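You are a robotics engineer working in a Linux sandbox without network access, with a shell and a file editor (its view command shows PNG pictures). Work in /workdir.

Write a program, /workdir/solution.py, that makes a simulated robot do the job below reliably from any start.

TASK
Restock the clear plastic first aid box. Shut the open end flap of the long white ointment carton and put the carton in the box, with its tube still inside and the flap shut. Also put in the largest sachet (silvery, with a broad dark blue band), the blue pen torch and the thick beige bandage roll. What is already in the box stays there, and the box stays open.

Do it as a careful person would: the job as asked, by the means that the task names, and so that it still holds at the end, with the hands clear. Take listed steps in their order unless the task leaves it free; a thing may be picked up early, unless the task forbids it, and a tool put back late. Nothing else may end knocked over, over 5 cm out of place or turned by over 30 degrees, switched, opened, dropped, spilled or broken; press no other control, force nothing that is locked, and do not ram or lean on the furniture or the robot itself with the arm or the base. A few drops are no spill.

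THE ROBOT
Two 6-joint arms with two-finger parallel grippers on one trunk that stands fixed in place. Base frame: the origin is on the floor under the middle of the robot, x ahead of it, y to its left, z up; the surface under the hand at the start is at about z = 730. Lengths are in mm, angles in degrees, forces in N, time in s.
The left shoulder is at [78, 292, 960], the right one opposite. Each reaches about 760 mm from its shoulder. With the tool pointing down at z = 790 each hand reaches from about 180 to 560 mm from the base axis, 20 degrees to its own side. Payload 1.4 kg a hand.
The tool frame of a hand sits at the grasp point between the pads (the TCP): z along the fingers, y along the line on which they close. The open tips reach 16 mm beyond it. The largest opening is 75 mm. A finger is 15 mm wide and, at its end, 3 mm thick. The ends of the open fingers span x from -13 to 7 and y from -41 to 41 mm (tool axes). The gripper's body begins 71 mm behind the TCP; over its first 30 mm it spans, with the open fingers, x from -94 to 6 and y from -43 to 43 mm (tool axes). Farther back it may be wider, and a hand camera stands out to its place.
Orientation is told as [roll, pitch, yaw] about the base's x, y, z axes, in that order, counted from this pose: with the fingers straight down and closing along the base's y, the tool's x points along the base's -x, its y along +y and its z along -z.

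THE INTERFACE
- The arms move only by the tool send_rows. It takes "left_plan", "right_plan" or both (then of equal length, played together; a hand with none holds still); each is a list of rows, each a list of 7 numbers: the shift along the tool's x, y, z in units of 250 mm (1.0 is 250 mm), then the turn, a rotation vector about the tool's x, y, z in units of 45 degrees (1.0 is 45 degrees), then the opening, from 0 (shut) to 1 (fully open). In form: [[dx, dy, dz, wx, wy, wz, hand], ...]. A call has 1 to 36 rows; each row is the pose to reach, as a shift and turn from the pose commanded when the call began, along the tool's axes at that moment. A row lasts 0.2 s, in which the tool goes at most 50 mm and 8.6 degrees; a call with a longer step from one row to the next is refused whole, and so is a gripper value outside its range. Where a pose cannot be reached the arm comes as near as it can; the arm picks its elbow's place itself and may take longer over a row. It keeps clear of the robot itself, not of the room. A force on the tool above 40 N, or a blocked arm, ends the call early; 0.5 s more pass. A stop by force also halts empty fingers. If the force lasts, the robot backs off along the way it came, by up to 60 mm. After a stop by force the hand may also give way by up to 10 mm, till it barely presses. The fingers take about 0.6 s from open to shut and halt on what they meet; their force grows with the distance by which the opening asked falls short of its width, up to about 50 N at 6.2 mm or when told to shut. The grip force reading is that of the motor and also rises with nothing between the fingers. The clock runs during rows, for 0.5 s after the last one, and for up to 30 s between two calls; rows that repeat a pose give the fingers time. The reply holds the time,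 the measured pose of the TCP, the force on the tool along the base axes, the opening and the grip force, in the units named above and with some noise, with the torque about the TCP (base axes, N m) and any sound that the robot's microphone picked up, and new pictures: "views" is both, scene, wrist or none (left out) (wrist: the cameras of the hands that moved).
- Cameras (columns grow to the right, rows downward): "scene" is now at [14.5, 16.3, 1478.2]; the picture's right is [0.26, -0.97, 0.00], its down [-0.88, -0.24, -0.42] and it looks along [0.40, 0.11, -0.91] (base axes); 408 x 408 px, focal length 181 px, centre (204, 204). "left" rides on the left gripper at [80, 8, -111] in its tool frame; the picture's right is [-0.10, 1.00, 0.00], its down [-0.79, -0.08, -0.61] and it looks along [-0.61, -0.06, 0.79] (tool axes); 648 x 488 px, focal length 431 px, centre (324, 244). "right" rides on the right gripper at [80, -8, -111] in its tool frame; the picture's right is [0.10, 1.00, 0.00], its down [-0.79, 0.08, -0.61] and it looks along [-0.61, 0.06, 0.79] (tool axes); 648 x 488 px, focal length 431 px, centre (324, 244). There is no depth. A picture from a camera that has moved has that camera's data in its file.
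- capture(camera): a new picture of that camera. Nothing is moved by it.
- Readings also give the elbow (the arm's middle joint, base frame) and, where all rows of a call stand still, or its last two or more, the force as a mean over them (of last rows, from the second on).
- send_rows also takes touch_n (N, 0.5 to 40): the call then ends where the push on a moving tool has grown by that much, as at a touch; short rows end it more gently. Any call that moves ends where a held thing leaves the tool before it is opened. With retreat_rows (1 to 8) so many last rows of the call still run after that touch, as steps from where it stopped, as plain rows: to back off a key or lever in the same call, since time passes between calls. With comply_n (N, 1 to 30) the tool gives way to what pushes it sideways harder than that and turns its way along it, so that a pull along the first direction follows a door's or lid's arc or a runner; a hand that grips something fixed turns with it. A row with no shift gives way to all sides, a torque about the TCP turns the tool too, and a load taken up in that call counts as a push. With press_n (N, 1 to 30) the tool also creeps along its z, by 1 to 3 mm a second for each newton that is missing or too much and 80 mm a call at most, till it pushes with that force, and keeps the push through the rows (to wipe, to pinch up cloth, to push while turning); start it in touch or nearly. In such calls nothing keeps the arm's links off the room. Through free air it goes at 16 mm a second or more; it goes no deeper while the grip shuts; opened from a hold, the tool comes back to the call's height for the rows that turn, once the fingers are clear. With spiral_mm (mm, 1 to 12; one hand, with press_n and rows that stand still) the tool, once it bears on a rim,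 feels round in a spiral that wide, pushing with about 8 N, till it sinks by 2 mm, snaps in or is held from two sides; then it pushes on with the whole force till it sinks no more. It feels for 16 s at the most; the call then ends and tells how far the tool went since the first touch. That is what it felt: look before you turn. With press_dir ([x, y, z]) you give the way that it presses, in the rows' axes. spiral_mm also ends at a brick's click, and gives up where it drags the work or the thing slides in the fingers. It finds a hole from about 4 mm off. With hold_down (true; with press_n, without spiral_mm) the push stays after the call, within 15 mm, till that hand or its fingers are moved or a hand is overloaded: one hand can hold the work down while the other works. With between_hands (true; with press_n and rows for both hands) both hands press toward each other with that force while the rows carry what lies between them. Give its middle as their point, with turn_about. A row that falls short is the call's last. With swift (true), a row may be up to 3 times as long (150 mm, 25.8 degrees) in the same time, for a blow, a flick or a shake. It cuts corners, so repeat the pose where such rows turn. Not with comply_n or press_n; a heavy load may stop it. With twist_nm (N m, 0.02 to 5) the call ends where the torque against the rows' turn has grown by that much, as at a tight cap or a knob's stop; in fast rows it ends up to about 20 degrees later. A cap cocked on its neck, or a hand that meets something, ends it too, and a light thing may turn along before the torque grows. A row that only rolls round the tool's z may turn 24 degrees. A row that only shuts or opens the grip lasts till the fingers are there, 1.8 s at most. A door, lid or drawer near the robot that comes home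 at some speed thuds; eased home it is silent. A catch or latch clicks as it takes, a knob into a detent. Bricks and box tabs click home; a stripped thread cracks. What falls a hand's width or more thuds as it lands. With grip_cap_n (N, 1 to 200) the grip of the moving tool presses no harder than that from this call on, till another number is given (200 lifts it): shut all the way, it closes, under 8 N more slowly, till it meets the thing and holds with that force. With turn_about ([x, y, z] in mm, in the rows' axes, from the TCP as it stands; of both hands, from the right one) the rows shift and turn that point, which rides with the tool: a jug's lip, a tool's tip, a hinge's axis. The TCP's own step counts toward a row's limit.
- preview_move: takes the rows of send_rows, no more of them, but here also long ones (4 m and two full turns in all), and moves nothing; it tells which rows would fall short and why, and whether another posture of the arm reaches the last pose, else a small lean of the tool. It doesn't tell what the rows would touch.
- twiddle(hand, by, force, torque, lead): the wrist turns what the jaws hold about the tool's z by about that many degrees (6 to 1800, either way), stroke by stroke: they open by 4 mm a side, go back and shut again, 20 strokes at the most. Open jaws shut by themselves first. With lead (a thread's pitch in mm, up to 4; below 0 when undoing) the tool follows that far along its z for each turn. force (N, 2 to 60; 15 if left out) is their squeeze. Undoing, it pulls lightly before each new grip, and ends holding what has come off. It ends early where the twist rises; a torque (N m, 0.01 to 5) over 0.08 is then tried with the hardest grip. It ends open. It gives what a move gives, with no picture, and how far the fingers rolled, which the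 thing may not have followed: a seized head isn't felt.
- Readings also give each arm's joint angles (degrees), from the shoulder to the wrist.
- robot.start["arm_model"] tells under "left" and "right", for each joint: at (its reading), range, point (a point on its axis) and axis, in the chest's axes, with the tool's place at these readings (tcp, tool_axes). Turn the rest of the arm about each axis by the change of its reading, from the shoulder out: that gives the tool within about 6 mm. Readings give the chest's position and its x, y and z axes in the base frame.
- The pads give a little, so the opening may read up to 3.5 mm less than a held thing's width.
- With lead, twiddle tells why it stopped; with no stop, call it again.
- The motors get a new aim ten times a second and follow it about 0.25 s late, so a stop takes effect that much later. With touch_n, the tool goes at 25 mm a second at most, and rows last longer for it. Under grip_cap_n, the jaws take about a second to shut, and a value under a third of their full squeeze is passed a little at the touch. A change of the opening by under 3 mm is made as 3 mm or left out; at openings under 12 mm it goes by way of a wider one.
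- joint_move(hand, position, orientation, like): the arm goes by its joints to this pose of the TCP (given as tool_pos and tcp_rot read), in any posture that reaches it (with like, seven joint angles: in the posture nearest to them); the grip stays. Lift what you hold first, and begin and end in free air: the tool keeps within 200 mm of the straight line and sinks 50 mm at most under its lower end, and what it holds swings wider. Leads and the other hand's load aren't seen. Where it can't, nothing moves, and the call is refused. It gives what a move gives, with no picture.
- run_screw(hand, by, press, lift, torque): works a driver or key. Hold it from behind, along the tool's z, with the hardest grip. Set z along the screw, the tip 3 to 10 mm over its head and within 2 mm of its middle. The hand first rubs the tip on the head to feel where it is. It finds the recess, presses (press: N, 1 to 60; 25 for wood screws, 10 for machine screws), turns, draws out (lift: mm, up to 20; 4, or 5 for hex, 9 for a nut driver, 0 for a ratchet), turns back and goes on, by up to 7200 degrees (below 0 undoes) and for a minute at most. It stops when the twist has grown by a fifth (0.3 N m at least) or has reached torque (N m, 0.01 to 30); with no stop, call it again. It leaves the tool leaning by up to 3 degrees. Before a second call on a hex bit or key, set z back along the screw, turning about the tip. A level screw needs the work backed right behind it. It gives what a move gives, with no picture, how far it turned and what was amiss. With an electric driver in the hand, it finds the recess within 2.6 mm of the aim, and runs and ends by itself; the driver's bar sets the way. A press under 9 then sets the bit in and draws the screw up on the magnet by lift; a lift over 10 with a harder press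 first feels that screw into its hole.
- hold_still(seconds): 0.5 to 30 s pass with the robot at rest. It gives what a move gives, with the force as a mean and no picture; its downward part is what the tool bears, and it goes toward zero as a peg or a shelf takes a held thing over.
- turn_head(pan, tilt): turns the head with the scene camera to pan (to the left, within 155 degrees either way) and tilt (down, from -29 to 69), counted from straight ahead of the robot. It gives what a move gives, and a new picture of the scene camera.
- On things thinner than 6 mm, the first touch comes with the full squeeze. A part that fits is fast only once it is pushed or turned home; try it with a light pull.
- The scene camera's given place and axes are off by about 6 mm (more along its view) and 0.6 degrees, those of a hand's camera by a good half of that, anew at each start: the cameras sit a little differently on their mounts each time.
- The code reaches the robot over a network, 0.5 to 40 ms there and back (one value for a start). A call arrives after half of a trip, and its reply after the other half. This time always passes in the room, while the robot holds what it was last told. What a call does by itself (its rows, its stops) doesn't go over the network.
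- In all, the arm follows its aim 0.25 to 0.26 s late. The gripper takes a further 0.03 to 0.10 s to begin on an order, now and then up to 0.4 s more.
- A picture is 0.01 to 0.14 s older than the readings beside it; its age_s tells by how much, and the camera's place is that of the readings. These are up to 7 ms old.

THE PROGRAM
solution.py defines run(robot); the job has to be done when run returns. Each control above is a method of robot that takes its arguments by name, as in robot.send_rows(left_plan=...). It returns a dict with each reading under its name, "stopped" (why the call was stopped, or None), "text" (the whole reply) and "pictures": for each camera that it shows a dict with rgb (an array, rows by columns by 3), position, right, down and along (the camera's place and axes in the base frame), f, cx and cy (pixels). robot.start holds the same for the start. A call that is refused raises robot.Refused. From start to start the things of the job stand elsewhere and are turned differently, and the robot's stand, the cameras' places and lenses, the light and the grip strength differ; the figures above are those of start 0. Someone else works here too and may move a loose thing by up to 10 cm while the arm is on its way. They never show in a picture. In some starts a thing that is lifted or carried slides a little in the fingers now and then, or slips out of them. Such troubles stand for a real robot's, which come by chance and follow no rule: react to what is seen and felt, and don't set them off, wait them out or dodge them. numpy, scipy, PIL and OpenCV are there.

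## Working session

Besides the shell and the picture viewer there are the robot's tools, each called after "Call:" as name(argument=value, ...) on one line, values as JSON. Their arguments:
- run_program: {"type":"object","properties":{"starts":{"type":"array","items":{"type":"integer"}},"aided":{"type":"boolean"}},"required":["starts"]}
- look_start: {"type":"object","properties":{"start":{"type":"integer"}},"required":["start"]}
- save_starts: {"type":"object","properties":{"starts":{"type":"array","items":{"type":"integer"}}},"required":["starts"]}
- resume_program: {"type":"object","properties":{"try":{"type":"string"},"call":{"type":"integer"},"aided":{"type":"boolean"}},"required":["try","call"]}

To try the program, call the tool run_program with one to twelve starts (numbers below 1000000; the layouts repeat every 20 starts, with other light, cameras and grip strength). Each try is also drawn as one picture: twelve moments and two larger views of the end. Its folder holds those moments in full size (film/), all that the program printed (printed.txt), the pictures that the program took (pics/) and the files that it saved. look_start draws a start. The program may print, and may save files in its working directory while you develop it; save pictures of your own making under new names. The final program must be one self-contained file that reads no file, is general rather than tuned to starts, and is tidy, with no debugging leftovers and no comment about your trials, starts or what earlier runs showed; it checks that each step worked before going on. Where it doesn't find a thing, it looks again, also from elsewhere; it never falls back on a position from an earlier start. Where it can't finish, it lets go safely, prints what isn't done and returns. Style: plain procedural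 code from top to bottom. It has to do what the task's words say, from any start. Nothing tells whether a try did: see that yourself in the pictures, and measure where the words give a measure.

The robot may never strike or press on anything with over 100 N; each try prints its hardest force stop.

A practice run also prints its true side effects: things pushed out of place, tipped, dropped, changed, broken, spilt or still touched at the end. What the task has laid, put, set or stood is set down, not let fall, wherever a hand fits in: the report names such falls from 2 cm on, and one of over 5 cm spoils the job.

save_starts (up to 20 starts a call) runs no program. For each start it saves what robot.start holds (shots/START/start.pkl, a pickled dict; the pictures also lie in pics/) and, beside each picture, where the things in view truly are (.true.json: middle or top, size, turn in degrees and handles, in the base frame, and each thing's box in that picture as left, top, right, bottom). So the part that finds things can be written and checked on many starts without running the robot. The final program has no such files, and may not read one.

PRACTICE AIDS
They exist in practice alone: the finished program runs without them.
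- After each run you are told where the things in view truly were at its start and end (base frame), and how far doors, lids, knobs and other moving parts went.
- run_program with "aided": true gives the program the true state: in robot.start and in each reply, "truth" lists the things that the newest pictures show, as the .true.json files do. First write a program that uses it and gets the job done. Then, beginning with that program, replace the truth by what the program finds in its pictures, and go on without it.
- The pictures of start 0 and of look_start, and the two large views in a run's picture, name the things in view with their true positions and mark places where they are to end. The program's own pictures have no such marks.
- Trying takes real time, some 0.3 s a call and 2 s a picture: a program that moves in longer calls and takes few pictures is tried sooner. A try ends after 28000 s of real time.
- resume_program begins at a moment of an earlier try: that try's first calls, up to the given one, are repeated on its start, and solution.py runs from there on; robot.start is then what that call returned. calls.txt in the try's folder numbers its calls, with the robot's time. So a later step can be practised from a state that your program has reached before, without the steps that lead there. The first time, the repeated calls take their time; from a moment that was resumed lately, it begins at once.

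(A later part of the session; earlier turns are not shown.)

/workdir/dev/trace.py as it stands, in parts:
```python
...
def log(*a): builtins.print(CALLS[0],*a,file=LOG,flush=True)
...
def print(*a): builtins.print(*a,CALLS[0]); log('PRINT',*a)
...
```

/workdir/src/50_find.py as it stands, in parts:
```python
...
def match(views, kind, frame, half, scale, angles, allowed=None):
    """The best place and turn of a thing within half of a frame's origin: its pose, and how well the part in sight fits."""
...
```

```bash
cd /workdir && cat src/70_plan.py src/80_flap.py src/90_job.py
```

```text
# ---------------------------------------------------------------- choosing poses

# size: length, width and height. gap, loose: the opening on the way in, and to let go. low: the fingertips' height when they shut.
# force: the grip. held: the openings that show it is held. rolls, yaws: how the grip may be turned on it.
# leeway: its pitch and roll when it is let go. spot: where in the box it goes best.
THINGS = {
    "carton": {"size": (118, 31, 25), "gap": 48, "loose": 39, "low": 4, "force": 9, "held": (21, 36),
               "rolls": (0, -6, 6, -12, 12), "yaws": (0,), "leeway": (10, 12), "spot": (-12, 12)},
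    "sachet": {"size": (110, 62, 5), "gap": 42, "loose": 32, "low": -5, "force": 7, "held": (0, 16),
               "rolls": (0,), "yaws": (0, -25, 25), "leeway": (20, 30), "spot": (28, 22)},
    "torch": {"size": (123, 19, 16), "gap": 40, "loose": 27, "low": 1.5, "force": 12, "held": (11, 24),
              "rolls": (0, -8, 8, -16, 16), "yaws": (0,), "leeway": (12, 25), "spot": (-36, 15)},
    "bandage": {"size": (77, 42, 42), "gap": 56, "loose": 49, "low": 3, "force": 8, "held": (18, 48),
                "rolls": (0, -12, 12, -20, 20, -28, 28), "yaws": (0,), "leeway": (18, 40), "spot": (28, 10)},
}
RIM = 77.0
HOVER = TABLE + RIM + 50
BED = 22.0
TAPE_ROLL = ((-72, -100, 0), (-24, -66, 50))


def tight(gap, needed, ample):
    """The cost of a gap: none where it is ample, 1 where it is just enough, endless below that."""
    return np.where(gap >= needed, (np.maximum(ample - gap, 0) / (ample - needed)) ** 2, np.inf)


def cheapest(costs, judge, limit=50.0):
    """The number of the option that costs least once it is judged in full, and that cost; None where none will do."""
    best = None
    for k in np.argsort(costs):
        if costs[k] >= limit:
            break
        cost = costs[k] + judge(k)
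        if cost < limit:
            best, limit = k, cost
    return best, np.inf if best is None else limit


def stacked(poses):
    return np.array([pose[0] for pose in poses]), np.array([pose[1] for pose in poses])


def stretch(arm, pose):
    """The cost of one pose or many in the joints: near their ends, or with the elbow almost straight."""
    joints = rough_angles(arm, pose)
    return tight(slack(arm, joints), 3, 9) + tight(joints[..., 2], 24, 50)


def strain(bot, hand, poses, opening, others=None):
    """How hard it is for an arm to pass through these poses: in its joints, and near the trunk or the other arm."""
    arm, worst = bot["arms"][hand], 0.0
    for pose in poses:
        joints = motor_angles(arm, pose)
        if joints is None:
            return np.inf
        cost = stretch(arm, pose) + tight(gap_to_trunk(arm, joints, hand_balls(round(opening))), 4, 16)
        if others is not None:
            cost += tight(gap_between(arm_balls(arm, joints, opening), others), 12, 40)
        worst = max(worst, cost)
    return worst


def box_blocks(box):
    """The box's four walls with the lid under them."""
    return [block(box, (-85, -124, 0), (85, 124, 13))] + [
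        block(compose(box, flat_pose(0, 0, 0, yaw)), (inner, -span, 0), (inner + 9, span, RIM))
        for yaw, inner, span in ((0, 73, 121), (180, 73, 121), (90, 112, 82), (270, 112, 82))]


def block_of(bot, kind, margin=0.0):
    long, wide, high = THINGS[kind]["size"]
    return block(bot["places"][kind], (-long / 2 - margin, -wide / 2 - margin, 0), (long / 2 + margin, wide / 2 + margin, high))


def obstacles(bot, but):
    """The box and the other things that are still on the table."""
    return box_blocks(bot["places"]["box"]) + [block_of(bot, kind) for kind in bot["places"] if kind not in bot["stowed"] + [but, "box"]]


def thing_balls(kind):
    long, wide, high = THINGS[kind]["size"]
    return np.array([(x, side * (wide - high) / 2, high / 2, high / 2) for x in np.linspace(high - long, long - high, 7) / 2 for side in (-1, 1)])


def standing(axes, middle, low, opening):
    """The pose with these axes that has a point between its fingers and its lowest fingertip at a height."""
    depth = (middle[2] + (hand_balls(round(opening))[:8, :3] @ axes[2]).min() - low) / axes[2, 2]
    return middle - axes @ [0, 0, depth], axes


def way_out(pose, height):
    """From a pose, first along the pads and then straight up, till the TCP is at a height."""
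    backed = shifted(pose, 35 * unit(UP - pose[1][:, 1] * pose[1][2, 1]))
    return [pose, backed, shifted(backed, max(height - backed[0][2], 0) * UP)]


def crowding(pose, opening, blocks):
    """How near a hand comes to the table, fingers aside, and to the obstacles, at a pose and on its way out of it."""
    balls, way = hand_balls(round(opening)), way_out(pose, pose[0][2] + 70)
    bulk = placed(pose, balls[balls[:, 2] < -30])
    cost = tight((bulk[:, 2] - bulk[:, 3]).min() - TABLE, 14, 40)
    return cost + 2 * tight(gap_to(np.vstack([placed(step, balls) for step in way + [between(*way[:2], 0.5)]]), blocks), 1, 14)


def carrying_height(kind, grasp, axes):
    """The TCP's height at which a thing, held with this grasp, is well above the box's rim."""
    balls = placed(compose((np.zeros(3), axes), grasp), thing_balls(kind))
    return TABLE + RIM + 32 - min((balls[:, 2] - balls[:, 3]).min(), -18)


@functools.lru_cache(maxsize=None)
def berths(kind):
    """Poses that a thing may have in the box, in the box's frame, and what each costs."""
    thing, poses, costs = THINGS[kind], [], []
    balls, spots = thing_balls(kind), np.array(list(itertools.product(range(-48, 49, 8), range(-80, 81, 10))), float)
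    for yaw, pitch, roll in itertools.product(range(0, 360, 30), (0, -0.5, 0.5, -1, 1), (0, -0.5, 0.5, -1, 1)):
        axes = about_z(yaw) @ turn([0, pitch * thing["leeway"][0], 0]) @ turn([roll * thing["leeway"][1], 0, 0])
        turned = balls[:, :3] @ axes.T
        turned[:, :2] -= turned[:, :2].mean(axis=0)
        places = np.c_[spots - (balls[:, :3] @ axes.T)[:, :2].mean(axis=0), np.full(len(spots), BED - (turned[:, 2] - balls[:, 3]).min())]
        plan = spots[:, None] + turned[:, :2]
        walls = ([70, 109] - np.abs(plan) - balls[:, 3:]).min(axis=(1, 2))
        tape = np.linalg.norm(plan - np.clip(plan, TAPE_ROLL[0][:2], TAPE_ROLL[1][:2]), axis=2) - balls[:, 3]
        cost = (tight(walls, 3, 12) + tight(tape.min(axis=1), 0, 10) + (((spots - thing["spot"]) / 40) ** 2).sum(axis=1)
                + pitch ** 2 + 0.5 * roll ** 2 + 0.7 * abs(np.cos(np.radians(yaw))))
        poses += [(place, axes) for place in places[np.isfinite(cost)]]
        costs += list(cost[np.isfinite(cost)])
    return stacked(poses), np.array(costs)


def plan_put(bot, hand, kind, grasp, limit=50.0):
    """Where in the box a hand best lets go of a thing that it holds with a grasp: the hand's pose and the cost."""
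    box, ((places, axes), costs) = bot["places"]["box"], berths(kind)
    to_hand, opening = invert(grasp), THINGS[kind]["loose"]
    places, axes = apply(box, places + axes @ to_hand[0]), box[1] @ axes @ to_hand[1]
    blocks = box_blocks(box) + [block(box, *TAPE_ROLL)]
    solid = [block_of(bot, other_kind) for other_kind in bot["stowed"] if other_kind != "sachet"]

    def judge(k):
        pose = (places[k], axes[k])
        cost = crowding(pose, opening, blocks)
        if cost < np.inf:
            cost += strain(bot, hand, way_out(pose, carrying_height(kind, grasp, axes[k]))[::2], opening)
        return cost + (kind != "sachet") * min(max(-gap_to(placed(compose(pose, grasp), thing_balls(kind)), solid) / 5, 0), 3)

    k, cost = cheapest(costs + 0.5 * stretch(bot["arms"][hand], (places, axes)), judge, limit)
    return None if k is None else (places[k], axes[k]), cost


def grips_on(bot, hand, kind, place):
    """The poses in which a hand can take a thing at a place, with their costs."""
    thing, blocks, grips, costs = THINGS[kind], obstacles(bot, kind), [], []
    for yaw, flip, pitch, roll in itertools.product(thing["yaws"], (0, 180), (0, -12, 12, -22, 22, -32, 32), thing["rolls"]):
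        axes = about_z(yaw) @ turn([roll, 0, 0]) @ turn([0, pitch, 0]) @ about_z(flip) @ FINGERS_DOWN
        grip = compose(place, standing(axes, np.array([0, 0, thing["size"][2] / 2]), thing["low"], thing["gap"]))
        cost = strain(bot, hand, way_out(grip, HOVER), thing["gap"])
        if cost < np.inf:
            cost += crowding(grip, thing["gap"], blocks) + (pitch / 35) ** 2 + (roll / (1 + max(thing["rolls"]))) ** 2 + (yaw / 25) ** 2
        grips.append(grip)
        costs.append(cost)
    return grips, costs


def plan_take(bot, kind, place):
    """The hand and the grip with which a thing at a place best gets into the box, and the cost; no hand where none can."""
    best = (None, None, 50.0)
    for hand in nearest_first(bot, bot["places"]["box"][0]):
        grips, costs = grips_on(bot, hand, kind, place)
        for k in np.argsort(costs):
            if costs[k] < best[2]:
                cost = costs[k] + plan_put(bot, hand, kind, compose(invert(grips[k]), place), best[2] - costs[k])[1]
                best = (hand, grips[k], cost) if cost < best[2] else best
    return best


# ---------------------------------------------------------------- the carton's flap

HINGE = np.array([59.0, 0.0, 25.0])
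HOLDING_GAP = 48


def plan_hold(bot, hand, carton):
    """A grip across the carton near its closed end that leans away from the flap, and its cost."""
    blocks, grips, costs = obstacles(bot, "carton"), [], []
    for flip, lean, roll in itertools.product((0, 180), (5, 15, 22, 30), (0, -4, 4, -8, 8)):
        grip = standing(turn([roll, 0, 0]) @ turn([0, -lean, 0]) @ about_z(flip) @ FINGERS_DOWN, np.array([-30, 0, 12.5]), 4, 31)
        balls = placed(grip, hand_balls(HOLDING_GAP))
        grips.append(compose(carton, grip))
        costs.append((roll / 5) ** 2 + tight(HINGE[0] - (balls[:, 0] + balls[:, 3]).max(), -10, 45) + crowding(grips[-1], HOLDING_GAP, blocks))
    k, cost = cheapest(costs, lambda k: strain(bot, hand, way_out(grips[k], HOVER), HOLDING_GAP))
    return None if k is None else grips[k], cost


def flap_way(carton, axes):
    """Poses that lead the foremost corner of the shut fingertips down onto the flap and round its hinge."""
    tips = hand_balls(0)[:8, :3] @ axes.T
    lead = tips[tips[:, 0] < tips[:, 0].min() + 1.5].mean(axis=0)
    lead[0] = tips[:, 0].min()
    radius = min(17, 21 - (lead[2] - tips[:, 2].min()))
    arc = [HINGE + radius * np.array([np.sin(a), 0, -np.cos(a)]) for a in np.radians([100, 75, 50, 25, 10])]
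    return [compose(carton, (point - lead, axes)) for point in [arc[0] + [10, 0, 85], arc[0] + [0, 0, 14]] + arc]


def plan_push(bot, hand, carton, others):
    """A way for the shut fingers to fold the flap in, such that their tips touch it before their flanks do, and its cost."""
    blocks, ways, costs = obstacles(bot, "carton"), [], []
    for yaw, lean, sway in itertools.product(range(0, 360, 15), (5, 15, 22, 30, 38, 45), (0, -10, 10, -20, 20, -30, 30)):
        axes = turn([0, lean, 0]) @ turn([sway, 0, 0]) @ about_z(yaw) @ FINGERS_DOWN
        points = hand_balls(0)[:, :3] @ axes.T
        flank = points[(points[:, 2] > points[:8, 2].max() + 8) & (points[:, 2] < points[:8, 2].min() + 30)]
        behind = (flank[:, 0].min() if len(flank) else -9) - points[:8, 0].min()
        ways.append(flap_way(carton, axes))
        costs.append(tight(behind, 0.5, 2.5) + (lean / 60) ** 2 + (sway / 40) ** 2 + 0.3 * abs(np.sin(np.radians(2 * yaw))))

    def judge(k):
        cost = strain(bot, hand, [shifted(ways[k][-1], carton[1] @ [-12, 0, 0]), ways[k][2], ways[k][0]], 0, others)
        return cost if cost == np.inf else cost + crowding(ways[k][-1], 0, blocks) + crowding(ways[k][2], 0, blocks)

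    k, cost = cheapest(costs, judge)
    return None if k is None else ways[k], cost


def plan_flap(bot, carton):
    """Which hand holds the carton and how, and the way of the other one."""
    plans = []
    for hand in HANDS:
        grip, cost = plan_hold(bot, hand, carton)
        if grip is not None:
            holder = arm_balls(bot["arms"][hand], motor_angles(bot["arms"][hand], grip), 31)
            way, more = plan_push(bot, other(hand), carton, holder)
            plans += [(cost + more, hand, grip, way)] if way else []
    if not plans:
        raise Trouble("the hands cannot both get at the carton")
    return min(plans, key=lambda plan: plan[0])[1:]


# ---------------------------------------------------------------- taking and setting down

def go_above(bot, hand, pose, load=None):
    joints = motor_angles(bot["arms"][hand], pose)
    if joints is None:
        raise Trouble("a pose is out of reach")
    travel(bot, hand, joints, load, 38.0 if load is None else 26.0)


def rise(bot, hand, height=HOVER, stride=15.0):
    """Draw a hand straight out of where it is, as high as the arm allows up to a height. Tells what stopped it."""
    pose, backed, hover = way_out(pose_of(bot, hand), height)
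    ways = [[backed, between(backed, hover, part)] for part in (1, 0.7, 0.4, 0)] + [[between(pose, backed, 0.5)]]
    paths = (line(bot["arms"][hand], joints_of(bot, hand), goals, stride) for goals in ways)
    return play(bot, hand, next(filter(None, paths), [])) if pose[0][2] < height - 5 else None


def lower(bot, hand, goals, push):
    """Go down through some poses in small steps, till the hand bears on something: its force grows and it stays behind."""
    def bears(wanted):
        return bot["reply"][hand + "_wrist_force"][2] + (pose_of(bot, hand)[0][2] - wanted[0][2]) / 2 > push

    slide(bot, hand, goals, 3.0, 2, bears)


def has_moved(place, known, way, angle):
    return length(place[0] - known[0]) > way or abs(wrap(heading(place[1]) - heading(known[1]), 180)) > angle


def reach_for(bot, hand, kind, grip, opening, sure):
    """Bring the open fingers just over a thing and look whether it still lies there, unless that is sure.

    Gives the grip as that look corrects it; None if the thing seems to have moved.
    """
    known = bot["places"][kind]
    _, backed, hover = way_out(grip, HOVER)
    park(bot, other(hand))
    bot["arms"][hand]["opening"] = opening
    go_above(bot, hand, hover)
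    settle(bot, hand, shifted(backed, 8 * UP), 4.0)
    place, fit = refine([look(bot, hand)], guise(bot, kind), known)
    if fit > LOOKS[kind]["least"] and not has_moved(place, known, 13, 4.5):
        bot["places"][kind] = (apply(place, local(place, known[0]) * [1, 0, 0]), place[1])
    elif not sure:
        must(rise(bot, hand))
        return None
    grip = compose(bot["places"][kind], compose(invert(known), grip))
    settle(bot, hand, way_out(grip, HOVER)[1])
    return grip


def holds(bot, hand, kind):
    least, most = THINGS[kind]["held"]
    return least < bot["reply"][hand + "_width"] < most and bot["reply"][hand + "_finger_force"] > 1.2


def close_on(bot, hand, kind, grip):
    """Go down into a grip and shut the fingers. The sachet is pinched up into a fold while they press on it."""
    if kind == "sachet":
        lower(bot, hand, [shifted(grip, -8 * UP)], 7.0)
    else:
        slide(bot, hand, [grip], 8)
        if pose_of(bot, hand)[0][2] - grip[0][2] > 9:
            raise Trouble("the fingers met something beside the " + kind)
    hold(bot, hand, 1.0 if kind == "sachet" else 0.0, grip_cap_n=THINGS[kind]["force"])
    hold(bot, hand, bot["arms"][hand]["opening"], rows=2)
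    if not holds(bot, hand, kind):
        raise Trouble("the fingers missed the " + kind)


def pick_up(bot, hand, kind, grip):
    """Shut the fingers on a thing and lift it. Gives its pose in the hand."""
    close_on(bot, hand, kind, grip)
    grasp = compose(invert(pose_of(bot, hand)), bot["places"][kind])
    grasp = shifted(grasp, [0, -apply(grasp, [0, 0, THINGS[kind]["size"][2] / 2])[1], 0])
    bot["held"] = (hand, kind, grasp)
    must(rise(bot, hand, carrying_height(kind, grasp, grip[1]), 10))
    return grasp


def release(bot, hand, kind):
    hold(bot, hand, max(THINGS[kind]["loose"], bot["reply"][hand + "_width"] + 7), rows=3)
    bot["held"] = None
    must(rise(bot, hand))


def set_down(bot, pose):
    """Carry the held thing to where the hand has a pose, lower it till it rests, and let go."""
    hand, kind, grasp = bot["held"]
    _, backed, hover = way_out(pose, carrying_height(kind, grasp, pose[1]))
    go_above(bot, hand, hover, placed(grasp, thing_balls(kind)))
    look(bot, hand)
    settle(bot, hand, between(hover, backed, 0.4), 2.5, 10)
    if not holds(bot, hand, kind):
        raise Trouble("the " + kind + " has slipped")
    lower(bot, hand, [backed, pose], 6.0)
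    if pose_of(bot, hand)[0][2] - pose[0][2] > 42:
        raise Trouble("the " + kind + " met something on its way down")
    bot["places"][kind] = compose(pose_of(bot, hand), grasp)
    release(bot, hand, kind)


# ---------------------------------------------------------------- the job

def fold_flap(bot, hand, way):
    """Lead the shut fingers along a way round the flap's hinge and push on till it clicks."""
    inward = bot["places"]["carton"][1] @ [-1, 0, 0]
    hold(bot, hand, 0, grip_cap_n=8)
    go_above(bot, hand, way[0])
    settle(bot, hand, way[1], 1.5)
    slide(bot, hand, way[2:] + [shifted(way[-1], 20 * inward)], 3.0, 2, lambda _: "click" in bot["reply"]["text"])
    slide(bot, hand, [shifted(way[-1], 6 * UP - 18 * inward)])
    must(rise(bot, hand))


def shut_flap(bot, sure):
    """One hand holds the carton on the table while the other folds its flap in."""
    known = bot["places"]["carton"]
    hand, grip, way = plan_flap(bot, known)
    grip = reach_for(bot, hand, "carton", grip, HOLDING_GAP, sure)
    if grip is not None:
        close_on(bot, hand, "carton", grip)
        fold_flap(bot, other(hand), [compose(bot["places"]["carton"], compose(invert(known), pose)) for pose in way])
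        release(bot, hand, "carton")


def stow(bot, kind, sure):
    """Take a thing from the table and lay it in the box. Tells whether it got there."""
    hand, grip, _ = plan_take(bot, kind, bot["places"][kind])
    if hand is None:
        raise Trouble("no hand can bring the " + kind + " to the box")
    grip = reach_for(bot, hand, kind, grip, THINGS[kind]["gap"], sure)
    if grip is None:
        return False
    pose = plan_put(bot, hand, kind, pick_up(bot, hand, kind, grip))[0]
    if pose is None:
        raise Trouble("the " + kind + " does not fit in as it is held")
    set_down(bot, pose)
    return True


def clear_hands(bot):
    """Lay back what is still held, open the fingers and lift both hands."""
    if bot["held"] and holds(bot, *bot["held"][:2]):
        hand, kind, grasp = bot["held"]
        pose = compose(bot["places"][kind], invert(grasp))
        rise(bot, hand, carrying_height(kind, grasp, pose[1]))
        set_down(bot, shifted(pose, -3 * UP))
    bot["held"] = None
    for hand in HANDS:
        if bot["arms"][hand]["opening"] < 2:
            hold(bot, hand, bot["reply"][hand + "_width"] + 14, rows=3)
        rise(bot, hand)


def locate(bot, kind):
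    """Look where a thing lies now, and of the carton whether its flap is shut. Tells whether it lies as it did before."""
    known = bot["places"].get(kind)
    for _ in range(3):
        views = look_down(bot, bot["places"][kind][0]) if kind in bot["places"] else []
        if views and spot(bot, views, kind, bot["places"][kind]):
            if kind == "carton":
                bot["flap shut"] = not flap_stands_out(views, bot["places"][kind])
            return known is not None and not has_moved(bot["places"][kind], known, 6, 4)
        seek(bot, kind)
    return False


def restock(bot, kind):
    """Work on a thing till it is in the box, looking anew before each step and after each mishap."""
    last = None
    for _ in range(9):
        try:
            unmoved = locate(bot, kind)
            step = "flap" if kind == "carton" and not bot["flap shut"] else "stow"
            sure, last = unmoved and step == last, step
            if step == "flap":
                shut_flap(bot, sure)
            elif stow(bot, kind, sure):
                bot["stowed"].append(kind)
                look_down(bot, bot["places"]["box"][0])
                return
        except (Trouble, bot["robot"].Refused) as trouble:
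            print("Trying again:", trouble)
            clear_hands(bot)


def run(robot):
    bot = {"robot": robot, "reply": robot.start, "arms": {hand: make_arm(robot.start, hand) for hand in HANDS},
           "places": {}, "stowed": [], "flap shut": False, "held": None}
    survey(bot)
    job(bot)


def job(bot):
    look_down(bot, bot["places"]["box"][0])
    for kind in THINGS:
        if kind not in bot["stowed"]:
            restock(bot, kind)
    for hand in HANDS:
        park(bot, hand)
```

```bash
cd /workdir && cat dev/trace.py dev/lib.py dev/mk.sh dev/build.sh dev/m.py dev/t34.py
```

```text
# ======== DEV TRACING
import pickle,os,time,sys,builtins
np.set_printoptions(suppress=True,precision=1,linewidth=200)
LOG=open('log.txt','w'); CALLS=[0]; BOT=[None]; VIEWS=[]
def log(*a): builtins.print(CALLS[0],*a,file=LOG,flush=True)
class Counted:
    def __init__(s,r): s.r=r; s.start=r.start; s.Refused=r.Refused
    def __getattr__(s,n):
        f=getattr(s.r,n)
        def g(**k):
            CALLS[0]+=1; rep=f(**k)
            extra=[l for l in rep.get('text','').split('\n') if l.strip() and not any(l.startswith(k) for k in('clock','left_','right_','chest','head','truth','left joints','right joints'))]
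            if n!='capture' and (extra or rep.get('stopped')): log('   TEXT',' | '.join(extra)[:300],rep.get('stopped'))
            return rep
        return g
def P_(p): return None if p is None else '%s %.1f'%(p[0],heading(p[1]))
def wrapf(name,before=None,after=None):
    f=globals()[name]
    def g(*a,**k):
        if before: before(*a,**k)
        r=f(*a,**k)
        if after: after(r,*a,**k)
        return r
    globals()[name]=g
def dump(bot,tag):
    pickle.dump(({k:v for k,v in bot.items() if k!='robot'},CALLS[0]),open('state_%03d_%s.pkl'%(CALLS[0],tag),'wb')); log('== STATE',tag,'clock',bot['reply']['clock'])
def st(bot,hand):
    r=bot['reply']; return '%s tcp %s F %s w %.1f g %.1f'%(hand[0],pose_of(bot,hand)[0],np.array(r[hand+'_wrist_force']),r[hand+'_width'],r[hand+'_finger_force'])
def keep(r,bot,hand):
    VIEWS.append(dict({k:v for k,v in r.items() if k not in('rgb',)},call=CALLS[0],places=dict(bot['places']),stowed=list(bot['stowed']),held=bot['held'],shut=bot['flap shut']))
    VIEWS[-1]['free']=cv2.imencode('.png',r['free'])[1]
wrapf('look',after=keep)
wrapf('locate',before=lambda bot,kind:dump(bot,kind),after=lambda r,bot,kind:log(' located',kind,r,'shut',bot['flap shut']))
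wrapf('flap_stands_out',after=lambda r,views,c:log('  flapdark %.2f'%marks(views, "carton", compose(c, flat_pose(73, 0, 25, 0)), (9, 11), 1.0)[0][..., 0].mean(axis=0).max(),local(c,views[0]['pose'][0])))
wrapf('refine',after=lambda r,views,kind,place:log('  refine',kind,len(views),'fit %.2f'%r[1],P_(r[0]),'d',local(place,r[0][0])[:2]))
wrapf('spot',after=lambda r,bot,views,kind,near=None:log(' spot',kind,r,P_(bot['places'].get(kind))))
wrapf('seek',before=lambda bot,kind:(log(' SEEK',kind),builtins.print('seek',kind,CALLS[0])))
wrapf('level_arms',after=lambda r,bot,*a:log(' level',r,bot['arms']['left']['errors'][-1]))
wrapf('play',after=lambda r,bot,hand,path,*a,**k:path and bot['places'] and pose_of(bot,hand)[0][2]<840 and log('   play',len(path),st(bot,hand),'err',pose_of(bot,hand)[0]-true_pose(bot['arms'][hand],path[-1])[0],r or ''))
wrapf('hold',after=lambda r,bot,hand,o,*a,**k:log('   hold',o,st(bot,hand)))
wrapf('rise',after=lambda r,bot,hand,*a,**k:log('   rise',st(bot,hand),r or ''))
wrapf('go_above',after=lambda r,bot,hand,*a,**k:log('   above',st(bot,hand)))
wrapf('plan_take',after=lambda r,bot,kind,place:log(' plan_take',kind,r[0],r[0] and turn_of(place[1].T@r[1][1]@FINGERS_DOWN.T),'%.1f'%r[2]))
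wrapf('set_down',before=lambda bot,pose:log(' set_down',P_(compose(invert(bot['places']['box']),compose(pose,bot['held'][2]))),'tilt %.0f'%np.degrees(np.arccos(np.clip(compose(pose,bot['held'][2])[1][2,2],-1,1)))))
wrapf('reach_for',after=lambda r,bot,hand,kind,*a:(r is None) and builtins.print('moved',kind,CALLS[0]))
def print(*a): builtins.print(*a,CALLS[0]); log('PRINT',*a)
_run=run
RESUME=os.environ.get('X') or None
def run(robot):
    robot=Counted(robot)
    try:
        if RESUME:
            bot,CALLS[0]=pickle.load(open(RESUME,'rb')); bot['robot']=robot; bot['reply']=robot.start
            job(bot)
        else: _run(robot)
    except Trouble as t: print('GAVE UP',t)
    finally:
        pickle.dump(VIEWS,open('views.pkl','wb'))
import glob,pickle,time,sys,os
for f in sorted(glob.glob('/workdir/src/*.py')): exec(compile(open(f).read(),f,'exec'))
sys.path.insert(0,'/workdir/dev')
from m import norm,montage
np.set_printoptions(suppress=True,precision=1,linewidth=170)
def tri(views,pairs):
    P=[]
    for i,j,a,b in pairs:
        A,B=views[i]['pose'],views[j]['pose']; a=a@A[1].T; b=b@B[1].T; t=B[0]-A[0]; c=(a*b).sum(1)
        s=(a@t-c*(b@t))/(1-c*c); u=(c*(a@t)-b@t)/(1-c*c); X=A[0]+a*s[:,None]; Y=B[0]+b*u[:,None]
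        ok=(np.linalg.norm(X-Y,axis=1)<.8)&(c<np.cos(np.radians(15))); P.append(((X+Y)/2)[ok])
    return np.vstack(P)
def true_bot(s):
    st=pickle.load(open(f'/workdir/shots/{s}/start.pkl','rb')); T=TRUTH[s]
    bot={'robot':None,'reply':dict(st),'arms':{h:make_arm(st,h) for h in HANDS},'stowed':[]}
    b=T['first aid box']; box=flat_pose(*b['centre'][:2],TABLE,b['yaw'])
    at=lambda u,v,yaw:compose(box,flat_pose(v,u,0,yaw))
    bot['places']={'box':box,'carton':flat_pose(*T['ointment carton']['centre'][:2],TABLE,T['ointment carton']['yaw']),'sachet':at(101.5,-137.5,-93),'bandage':at(-163,41,15.5),
        'torch':flat_pose(*T['pen torch']['centre'][:2],TABLE,T['pen torch']['yaw'])}
    return bot
import json
TRUTH={}
for s in range(20):
    TRUTH[s]={}
    for f in glob.glob(f'/workdir/shots/{s}/pics/*.true.json'):
        j=json.load(open(f)); j=j if isinstance(j,list) else j.get('things',j.get('truth'))
        for t in j: TRUTH[s][t['name']]=t
def load_views(run):
    V=pickle.load(open(f'/workdir/runs/{run}/views.pkl','rb')); fs=[f for f in sorted(glob.glob(f'/workdir/runs/{run}/pics/*.png')) if not os.path.basename(f).startswith('000')]
    fs.sort(key=lambda f:int(os.path.basename(f).split('_')[0])); fs=fs[len(fs)-len(V):]
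    for v,f in zip(V,fs): v['rgb']=cv2.imread(f)[...,::-1].copy(); v['free']=cv2.imdecode(v['free'],0); v['file']=f
    return V
#!/bin/bash
# mk.sh [state.pkl]: traced build, optionally resuming from a dumped state
cd /workdir; cat src/*.py dev/trace.py > solution.py
[ -n "$1" ] && echo "RESUME='/workdir/$1'" >> solution.py
python3 -m py_compile solution.py && wc -l solution.py
#!/bin/bash
# build.sh [extra]: concatenate the sources (and a dev file) into solution.py
cd /workdir; cat src/*.py "$@" > solution.py; python3 -m py_compile solution.py && wc -l solution.py
#!/usr/bin/env python3
# montage: m.py out cols scale files...
import sys,cv2,numpy as np,os
def norm(im):
    im=im.astype(np.float32); p=np.percentile(im,99); return np.clip((im/p)**0.8*255,0,255).astype(np.uint8)
def montage(ims,cols,scale=1.,labels=None):
    out=[]
    H=max(i.shape[0] for i in ims); W=max(i.shape[1] for i in ims)
    for k,i in enumerate(ims):
        if i.ndim==2: i=np.dstack([i]*3)
        c=np.zeros((H,W,3),np.uint8); c[:i.shape[0],:i.shape[1]]=i
        if scale!=1: c=cv2.resize(c,None,fx=scale,fy=scale,interpolation=cv2.INTER_AREA if scale<1 else cv2.INTER_CUBIC)
        if labels: cv2.putText(c,str(labels[k]),(3,14),0,0.45,(0,0,255),1,cv2.LINE_AA)
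        out.append(c)
    while len(out)%cols: out.append(np.zeros_like(out[0]))
    return np.vstack([np.hstack(out[i:i+cols]) for i in range(0,len(out),cols)])
if __name__=='__main__':
    fs=sys.argv[4:]
    cv2.imwrite(sys.argv[1],montage([norm(cv2.imread(f)) for f in fs],int(sys.argv[2]),float(sys.argv[3]),[os.path.basename(f)[:-4] for f in fs]))
exec(open('dev/lib.py').read())
# Monte-Carlo of the planners with calibrated arms' offsets and moved things
seed=int(sys.argv[1]); rng=np.random.default_rng(seed); N=int(sys.argv[2])
def free(bot,kind,place):
    balls=placed(place,thing_balls(kind)); u=local(bot['places']['box'],balls[:,:3])
    return gap_to(balls,obstacles(bot,kind))>12 and u[:,0].min()>-205 and u[:,1].max()<250 and np.abs(local(bot['places']['box'],place[0])[:2]/[85,124]).max()>1 and u[:,0].max()<90
for it in range(N):
    s=int(rng.integers(20)); bot=true_bot(s); kind=rng.choice(['flap','carton','sachet','torch','torch','bandage']); k='carton' if kind=='flap' else kind
    for o in THINGS:
        if o==k: break
        del bot['places'][o]
    P=bot['places'][k]
    for _ in range(200):
        a=rng.uniform(0,2*np.pi); Q=(P[0]+rng.uniform(30,100)*np.array([np.cos(a),np.sin(a),0]),about_z(rng.uniform(-25,25))@P[1])
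        if free(bot,k,Q): break
    else: continue
    bot['places'][k]=Q; t0=time.time()
    if kind=='flap':
        try: r=plan_flap(bot,Q)[0]
        except Trouble: r=None
        c=0
    else: r,_,c=plan_take(bot,k,Q)
    grab=[h for h in HANDS if r is None and min(grips_on(bot,h,k,Q)[1])<np.inf]
    print(s,kind,Q[0][:2].round(),round(heading(Q[1])),r,'%.1f'%c,grab if r is None else '','%.0fs'%(time.time()-t0),flush=True)
```

```bash
cd /workdir && ls runs/019_start115 runs/019_start115/film; ls runs/019_start115/pics | tr '\n' ' '; cat runs/019_start115/printed.txt; grep -v "play\|refine" runs/019_start115/log.txt | tail -70
```

```text
runs/019_start115:
calls.txt
film
film.png
log.txt
pics
printed.txt
solution.py
state_054_carton.pkl
state_080_carton.pkl
state_111_sachet.pkl
state_149_torch.pkl
state_182_bandage.pkl
views.pkl

runs/019_start115/film:
00_0s.png
01_17s.png
02_43s.png
03_63s.png
04_106s.png
05_127s.png
06_152s.png
07_181s.png
08_220s.png
09_262s.png
10_329s.png
11_371s.png
000_left.json 000_left.png 000_right.json 000_right.png 000_scene.json 000_scene.png 003_left.json 003_left.png 006_left.json 006_left.png 008_left.json 008_left.png 010_left.json 010_left.png 013_left.json 013_left.png 015_left.json 015_left.png 018_right.json 018_right.png 021_right.json 021_right.png 023_right.json 023_right.png 025_right.json 025_right.png 027_right.json 027_right.png 030_right.json 030_right.png 033_right.json 033_right.png 035_right.json 035_right.png 037_right.json 037_right.png 040_right.json 040_right.png 042_right.json 042_right.png 045_right.json 045_right.png 049_left.json 049_left.png 051_left.json 051_left.png 053_left.json 053_left.png 056_left.json 056_left.png 058_left.json 058_left.png 060_left.json 060_left.png 064_right.json 064_right.png 068_left.json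 068_left.png 072_left.json 072_left.png 100_left.json 100_left.png 105_right.json 105_right.png 113_right.json 113_right.png 132_right.json 132_right.png 135_left.json 135_left.png 140_left.json 140_left.png 154_left.json 154_left.png 174_right.json 174_right.png 176_right.json 176_right.png 181_left.json 181_left.png 189_left.json 189_left.png 211_right.json 211_right.png 213_right.json 213_right.png 217_right.json 217_right.png 225_right.json 225_right.png 242_right.json 242_right.png 51  spot carton True [322.  27. 730.] -135.5
51  level True 2.553213362095809
51  spot box True [478.  -49.5 730. ] -43.5
51  spot bandage True [ 399.7 -198.1  730. ] 153.0
51  spot torch True [ 220.7 -118.7  730. ] -1.0
51  spot carton True [322.5  26.6 730. ] -135.5
51  spot sachet True [456.1 119.5 730. ] -137.5
54 == STATE carton clock 92.0
57  spot carton True [321.6  25.6 730. ] -136.0
57   flapdark 0.70 [ 29.9 -46.3 314.2]
57  located carton True shut False
58    above l tcp [346.8  50.9 857.4] F [-0.6  0.8  1.1] w 48.0 g 0.0
65    hold 0.0 l tcp [347.7  51.4 752.9] F [ 0.4 -0.5  1.3] w 30.6 g 8.2
66    hold 0.0 l tcp [347.7  51.4 752.9] F [-0.2 -0.7  1.5] w 30.6 g 9.0
67    hold 0 r tcp [ 213.5 -329.3  990. ] F [1.6 0.4 0.6] w 0.0 g 0.0
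68    above r tcp [257.7 -47.2 853.6] F [-3.  -1.9  0.1] w 0.0 g 0.1
76    TEXT heard: click None
78    rise r tcp [251.1 -51.  858.4] F [-0.1 -1.3 -4.5] w 0.0 g 0.0 
79    hold 39 l tcp [347.3  51.3 752.4] F [-1.8  1.3  1.1] w 39.5 g 0.1
80    rise l tcp [350.1  51.  855.6] F [ 0.3  0.  -2.3] w 39.5 g 0.1 
80 == STATE carton clock 137.3
83  spot carton True [320.9  25.6 730. ] -135.5
83   flapdark 0.12 [-28.6 -45.1 316.2]
83  located carton True shut True
83  plan_take carton right [ 18.8  -0.  179. ] 0.1
85    above r tcp [318.6  22.5 857.4] F [-4.5 -6.7 -0.8] w 47.7 g 0.1
90    hold 0.0 r tcp [317.8  23.3 749.9] F [-0.9  0.3  1.6] w 30.4 g 9.2
91    hold 0.0 r tcp [317.8  23.3 749.9] F [-0.3 -0.2  0.5] w 30.4 g 9.4
92    rise r tcp [319.   24.2 857.5] F [ 0.6 -0.5 -2.4] w 30.4 g 9.4 
92  set_down [-16.  10.  22.] -90.0 tilt 0
93    above r tcp [470.  -34.8 863.1] F [-9.  -4.9 -0.8] w 30.4 g 9.2
108    hold 39 r tcp [472.  -32.7 774. ] F [-2.1 -0.7  2.9] w 39.3 g 0.0
109    rise r tcp [470.9 -34.3 849.2] F [-7.6 -3.9 -2.9] w 39.4 g 0.0 
111 == STATE sachet clock 180.8
114  spot sachet True [457.  119.4 730. ] -137.5
114  located sachet True shut True
114  plan_take sachet left [-0. 12.  0.] 1.6
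115    above l tcp [452.3 119.4 852.8] F [-1.4  1.5 -1.6] w 42.0 g 0.0
127    hold 1.0 l tcp [462.3 115.3 745.7] F [-2.7  1.7  5.4] w 6.1 g 10.4
128    hold 1.0 l tcp [462.3 115.3 745.7] F [-3.   1.3  4.4] w 6.1 g 10.3
129    rise l tcp [458.3 117.2 844.3] F [ 0.5  0.2 -2.2] w 6.0 g 9.5 
129  set_down [24.6 20.  29.5] -90.0 tilt 15
130    above l tcp [499.8 -44.1 868.1] F [ 5.2 -3.3  0. ] w 5.7 g 7.8
145    hold 32 l tcp [509.6 -48.9 773.1] F [-2.   0.9  0.7] w 31.6 g 0.1
146    rise l tcp [500.5 -38.7 848.5] F [-1.8  1.1 -2.5] w 31.6 g 0.0 
149 == STATE torch clock 236.8
151  spot torch True [ 217.  -121.2  730. ] -0.5
151  located torch True shut True
151  plan_take torch left [-0. 12. -0.] 2.7
153    above l tcp [ 217.2 -121.7  856.6] F [-5.8 10.3 -1.1] w 39.6 g 0.2
158    hold 0.0 l tcp [ 219.5 -119.3  749.1] F [ 2.6 -4.   3.2] w 18.7 g 11.2
159    hold 0.0 l tcp [ 219.5 -119.3  749.1] F [ 2.8 -3.4  3. ] w 18.7 g 11.6
160    rise l tcp [ 220.1 -117.1  851.3] F [-2.1  4.2 -2.7] w 18.7 g 11.8 
160  set_down [ 9.7 19.2 28.1] -90.0 tilt 14
161    above l tcp [490.2 -38.3 875.8] F [ 0.8 -1.6  1.4] w 18.7 g 11.8
178    hold 27 l tcp [499.1 -44.1 785.2] F [-4.7  4.7  1.5] w 26.7 g 0.1
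179    rise l tcp [491.9 -35.9 849.3] F [ 0.1 -1.1 -2.8] w 26.7 g 0.0 
182 == STATE bandage clock 294.9
184  spot bandage True [ 398.8 -199.3  730. ] -27.5
184  located bandage True shut True
184  plan_take bandage right [ 19.9 -11.9  -2.1] 3.0
185    above r tcp [ 392.4 -210.1  859.8] F [ 5.4 -0.3  0.2] w 56.9 g 0.1
190    hold 0.0 r tcp [ 400.3 -201.   759.7] F [-3.3 -0.3  1.3] w 42.2 g 4.6
191    hold 0.0 r tcp [ 400.3 -201.   759.7] F [-2.3 -0.1  1.4] w 42.2 g 5.5
192    rise r tcp [ 390.2 -211.2  864.9] F [-0.1  0.9 -1.8] w 42.2 g 4.9 
192  set_down [53.5 10.  26.9] 90.0 tilt 40
193    above r tcp [505.7 -59.3 871. ] F [-3.8 -2.9 -0.6] w 42.2 g 5.0
206    TEXT heard: click None
208    hold 49.2 r tcp [516.9 -63.1 786.2] F [0.2 1.2 2.3] w 49.1 g 0.0
209    rise r tcp [504.8 -57.3 843.7] F [ 1.1  0.1 -2.8] w 49.1 g 0.2 
```

View /workdir/start0/pics/000_scene.png

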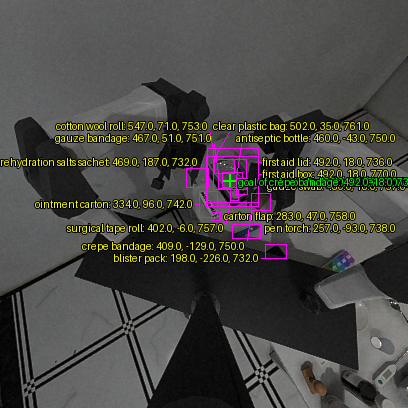

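```bash
cd /workdir && p=runs/019_start115/pics && python3 dev/m.py dev/a.png 3 0.85 $p/064_right.png $p/132_right.png $p/176_right.png $p/213_right.png $p/225_right.png $p/242_right.png
```

```text
(no output)
```

View /workdir/dev/a.png

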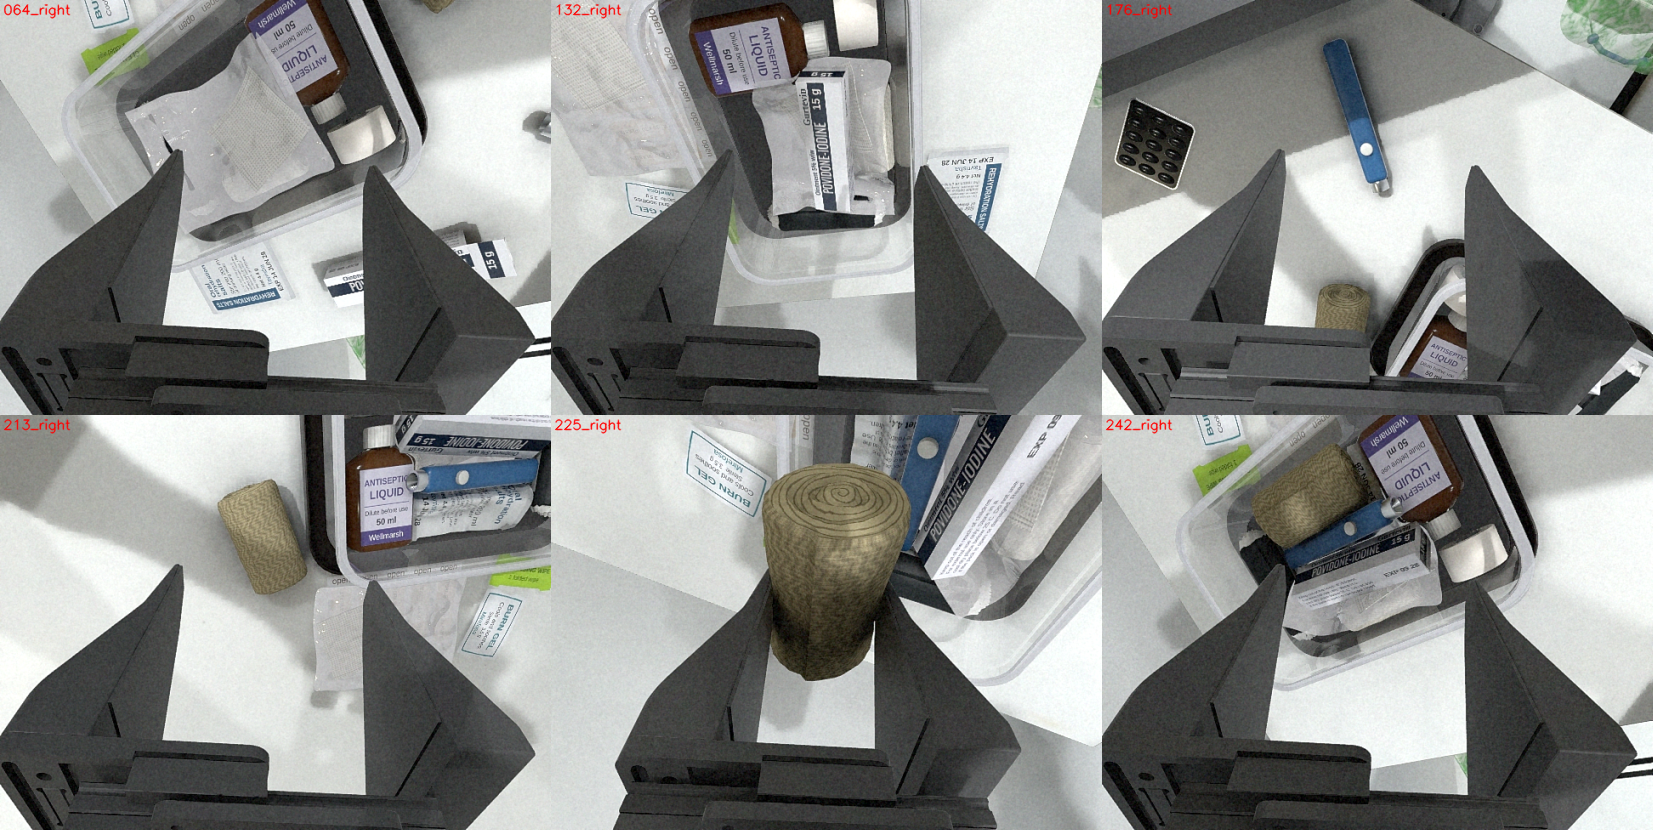

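```bash
cd /workdir && cat > dev/desc.py <<'E'
import sys,re,glob
# prints each descent (runs of 2-row plays): z, Fz, lag
for f in sys.argv[1:]:
    out=[];tag=''
    for l in open(f+'/log.txt'):
        m=re.match(r'(\d+)\s+play (\d+) (\w) tcp \[(.*?)\] F \[(.*?)\] w (\S+) g (\S+) err \[(.*?)\]',l)
        if 'set_down' in l: tag='put'
        if 'STATE' in l: kind=l.split()[3]; tag='take'
        if m and (m[2]=='2' or (out and m[2]=='1')):
            p=[float(x) for x in m[4].split()];F=[float(x) for x in m[5].split()];e=[float(x) for x in m[8].split()]
            out.append((p[2]-730,F[2],e[2]))
        elif 'TEXT' not in l:
            if len(out)>3 and (tag=='put' or kind=='sachet'): print(f[-3:],kind[:4],tag,' '.join('%.0f/%.1f/%.0f'%o for o in out[-13:]))
            out=[]
E
python3 dev/desc.py runs/019_*
```

```text
103 cart put 103/1.5/-1 98/1.5/-1 92/1.0/-1 86/0.7/-1 78/1.4/-3 74/2.1/-2 69/2.2/-2 64/2.4/-0 57/0.7/-2 54/2.4/1 50/1.9/3 49/2.9/8
103 sach take 35/0.2/-4 32/2.0/-2 28/2.1/-0 20/0.6/-2 17/3.0/1 16/4.1/6
103 sach put 110/0.0/-0 104/0.9/-1 102/1.9/2 94/0.8/1 90/1.3/3 82/2.0/0 82/1.0/5 77/0.7/6 71/1.6/5 65/0.6/4 62/1.6/6 57/1.6/6
103 torc put 106/1.8/0 103/1.2/3 94/1.6/0 91/1.2/2 85/1.1/3 79/0.2/1 73/1.5/1 69/-0.4/2 63/0.3/2 59/0.6/3 56/1.2/5 55/1.7/7
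103 band put 108/-1.0/-4 106/0.5/0 102/1.4/2 96/2.7/2 92/2.5/4 86/2.0/4 82/2.1/6 77/1.5/7 75/2.5/10
106 cart put 103/1.8/0 97/1.3/-0 91/1.4/-0 86/1.4/0 79/1.1/-0 73/1.0/-1 68/1.3/-0 64/1.7/2 60/1.8/4 55/3.3/4 53/3.9/8
106 sach take 41/2.6/0 36/1.2/1 30/2.7/0 25/1.9/1 20/4.3/2 19/8.5/6
106 sach put 103/1.0/1 97/1.6/1 92/0.9/2 84/1.4/-1 80/2.7/1 74/2.0/-0 68/2.2/0 63/2.2/1 57/1.1/0 52/1.7/2 48/2.8/4 47/2.3/5
106 torc put 104/0.4/1 99/0.9/2 94/1.4/2 87/1.1/1 82/0.9/2 76/1.8/1 72/2.1/2 66/0.9/2 61/1.6/3 55/1.9/3 53/3.6/6
107 cart put 101/0.6/-1 96/1.8/-0 88/0.0/-2 83/1.3/-1 78/1.9/-1 72/0.9/-1 66/0.9/-1 60/1.2/-1 55/1.0/-0 51/1.3/1 49/4.5/6
107 sach take 42/1.4/2 36/1.5/2 28/1.7/-1 23/1.4/0 18/2.1/1 17/5.0/6
107 sach put 107/2.2/2 100/1.6/1 93/1.7/-0 91/1.9/3 84/1.4/1 79/0.8/2 73/1.2/2 67/-0.1/1 62/1.6/2 56/1.6/2 51/1.2/2 48/1.2/2
107 torc put 103/1.0/2 96/0.4/1 92/0.8/3 87/1.0/4 80/0.1/2 76/0.4/4 69/1.6/3 64/2.6/4 60/1.5/6 54/1.5/6 51/1.2/8
107 band put 106/1.2/1 100/2.5/0 96/3.1/2 90/1.6/2 84/1.4/1 75/1.6/-1 73/1.1/2 67/1.4/1 63/3.0/3 58/2.4/4 56/2.4/4
112 cart put 104/0.8/1 96/0.9/-2 91/2.1/-0 86/2.4/-0 79/2.0/-1 74/1.0/0 69/0.6/0 63/1.0/0 57/2.6/1 54/1.3/3 51/2.9/6 51/3.1/9
112 sach take 42/1.7/1 36/1.3/1 30/1.9/0 25/2.3/2 20/5.1/2 19/7.1/7
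112 sach put 103/1.6/1 99/1.7/2 89/0.1/-2 85/1.1/0 80/1.7/1 76/0.6/2 69/1.5/1 63/2.2/1 57/1.7/1 51/2.0/0 47/3.0/2 43/1.4/1
112 torc put 106/0.9/0 101/1.0/0 95/0.2/0 91/0.8/2 82/0.7/-2 79/0.8/1 74/0.9/2 67/1.8/0 63/2.4/2 59/2.2/4 58/3.3/6
112 band put 107/0.1/-5 105/0.7/-1 99/1.5/-1 92/1.5/-2 87/0.3/-1 84/1.2/1 80/2.3/2 75/1.7/3 72/1.0/5 70/3.1/9
115 cart put 103/1.7/-1 97/1.2/-0 91/0.5/-0 84/0.7/-2 76/-0.3/-3 71/0.9/-3 68/1.1/-0 63/1.4/1 56/1.3/-0 51/2.5/1 48/2.0/3 46/2.8/4
115 sach take 43/2.0/0 37/1.9/0 31/2.3/0 25/1.4/-0 17/1.2/-1 16/4.1/3 15/9.0/8
115 sach put 106/1.9/0 100/1.9/0 93/0.8/-2 87/1.3/-2 83/0.3/-0 78/1.7/0 69/0.3/-3 66/0.9/-1 59/1.0/-3 54/0.9/-2 49/1.4/-1 43/2.1/-1
115 torc put 104/1.0/1 102/1.3/4 99/1.6/7 92/0.3/6 89/1.5/8 82/0.0/6 78/0.9/8 71/0.7/7 65/1.3/7 59/0.4/6 53/0.4/6
115 band put 105/2.6/-1 98/1.1/-2 94/1.8/-2 89/1.7/-0 83/1.4/-1 77/0.6/-1 72/0.9/-1 67/1.1/-0 65/3.9/3 62/3.0/5 58/3.6/7
119 cart put 102/0.7/-2 100/2.0/2 90/1.2/-2 88/1.9/1 83/1.6/2 76/2.0/1 70/1.2/1 66/1.4/3 59/0.8/1 53/1.8/1 51/3.1/5 50/2.4/6
119 sach take 47/0.6/2 45/2.2/5 38/1.2/4 31/3.1/3 25/1.8/4 20/0.8/4 18/3.8/8
119 sach take 42/0.9/1 36/2.2/1 26/-1.4/-2 24/1.6/0 17/1.8/-0 17/4.0/5 16/6.2/11
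119 sach put 109/2.0/-1 104/0.4/-0 98/2.0/-0 92/-0.1/-0 86/1.5/-1 82/0.9/1 77/0.7/1 71/0.9/0 68/1.2/3 65/1.7/5 60/1.2/5 52/1.7/2
119 torc put 107/-0.4/-3 103/2.2/-1 97/0.8/-1 90/-0.2/-2 83/-0.2/-4 80/0.5/-1 77/2.4/1 74/2.4/4 70/3.6/6
119 band put 104/1.1/-1 100/2.1/1 95/2.5/1 87/1.9/-0 82/1.9/1 76/1.1/-0 71/1.2/-0 66/-0.3/1 62/1.5/2 55/0.9/1 54/2.3/3
```

```bash
cd /workdir && grep -n "play 1 \|play 2 \|play 3 \|above\|plan_take" runs/019_start106/log.txt | awk 'NR>55' | cut -d: -f2- | sed 's/ w .*err/ err/' | head -90
```

```text
148  plan_take torch left [ -7.9 -22.    1.5] 0.7
150    above l tcp [ 390.8 -115.6  855. ] F [ 0.5  0.6 -0.1] w 41.6 g 0.1
153    play 1 l tcp [ 392.  -111.   786.3] F [-1.5  0.3  1.4] err [ 0.5  0.5 -0.3] 
161  plan_take torch left [  8.  -12.   -0.8] 0.4
163    above l tcp [370.3 -66.8 856.3] F [-6.8  9.5 -2. ] w 40.0 g 0.0
166    play 1 l tcp [376.  -61.9 784.3] F [-3.9  7.3  0.6] err [ 0.6  0.7 -2. ] 
167    play 1 l tcp [376.4 -62.3 785.6] F [ 2.6 -3.2 -0.3] err [ 1.   0.4 -0.7] 
172    above l tcp [495.6 228.  860.3] F [ 2.5 -0.5 -0.6] w 19.2 g 11.0
175    play 1 l tcp [493.6 227.8 837. ] F [ 2.  -0.5  1.1] err [-2.1 -0.5 -2.4] 
177    play 1 l tcp [495.8 227.4 838.1] F [-0.1  0.9  0.1] err [ 0.1 -0.8 -1.3] 
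178    play 2 l tcp [494.4 227.7 834. ] F [-2.4  0.3  0.4] err [-1.3  0.1  1.4] 
179    play 2 l tcp [495.4 227.5 829.4] F [ 0.8 -0.3  0.9] err [-0.4 -0.2  2.2] 
180    play 2 l tcp [494.8 228.4 823.7] F [-5.8  1.1  1.4] err [-0.9  0.5  2. ] 
181    play 2 l tcp [495.1 229.1 817.2] F [ 1.2 -0.5  1.1] err [-0.6  1.1  1. ] 
182    play 2 l tcp [495.7 229.  812.4] F [-1.4 -0.1  0.9] err [-0.   0.8  1.6] 
183    play 2 l tcp [495.  229.1 806.4] F [ 0.2 -0.6  1.8] err [-0.3  0.9  1.3] 
184    play 2 l tcp [493.9 229.3 801.9] F [0.5 0.2 2.1] err [-0.6  1.1  2.5] 
185    play 2 l tcp [493.  229.4 795.5] F [ 1.2 -1.3  0.9] err [-0.7  1.3  1.9] 
186    play 2 l tcp [492.9 228.7 790.9] F [0.5 0.3 1.6] err [0.  0.6 3.1] 
187    play 2 l tcp [493.2 227.9 785.2] F [0.  0.3 1.9] err [ 1.  -0.2  3.2] 
188    play 2 l tcp [493.9 227.8 782.7] F [1.9 0.8 3.6] err [ 2.5 -0.3  6.4] 
194  plan_take bandage right [ 27.3 -31.4  -7.8] 7.7
196    above r tcp [574.6  36.7 856.7] F [-13.5  -6.3   0.6] w 57.0 g 0.1
199    play 2 r tcp [575.   41.8 791.9] F [-9.4 -3.4  1.2] err [-0.6 -0.2 -1.8] 
204    above r tcp [523.6 220.4 861. ] F [12.7 10.6 -3.3] w 40.2 g 7.7
207    play 2 r tcp [524.5 219.8 835.3] F [-3.6 -3.8  0.9] err [-2.4 -0.9 -9.7] 
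210    play 2 r tcp [525.5 221.7 839.4] F [1.2 0.6 0.4] err [-0.2  1.3  5.4] 
211    play 2 r tcp [525.2 221.4 836.9] F [-3.8 -3.9  2.7] err [-0.7  1.   8.9] 
```

```bash
cd /workdir && sed -n 150,160p runs/019_start106/calls.txt | cut -c1-400; cat runs/019_start106/printed.txt
```

```text
150 237.4 s send_rows
151 238.9 s send_rows
152 238.9 s capture
153 239.9 s send_rows
154 241.4 s send_rows
155 244.5 s send_rows
156 245.4 s send_rows
157 246.8 s send_rows
158 248.9 s send_rows
159 253.1 s send_rows
160 255.3 s send_rows
Trying again: the fingers missed the torch 156
Trying again: the bandage met something on its way down 211
GAVE UP a pose is out of reach 212
```

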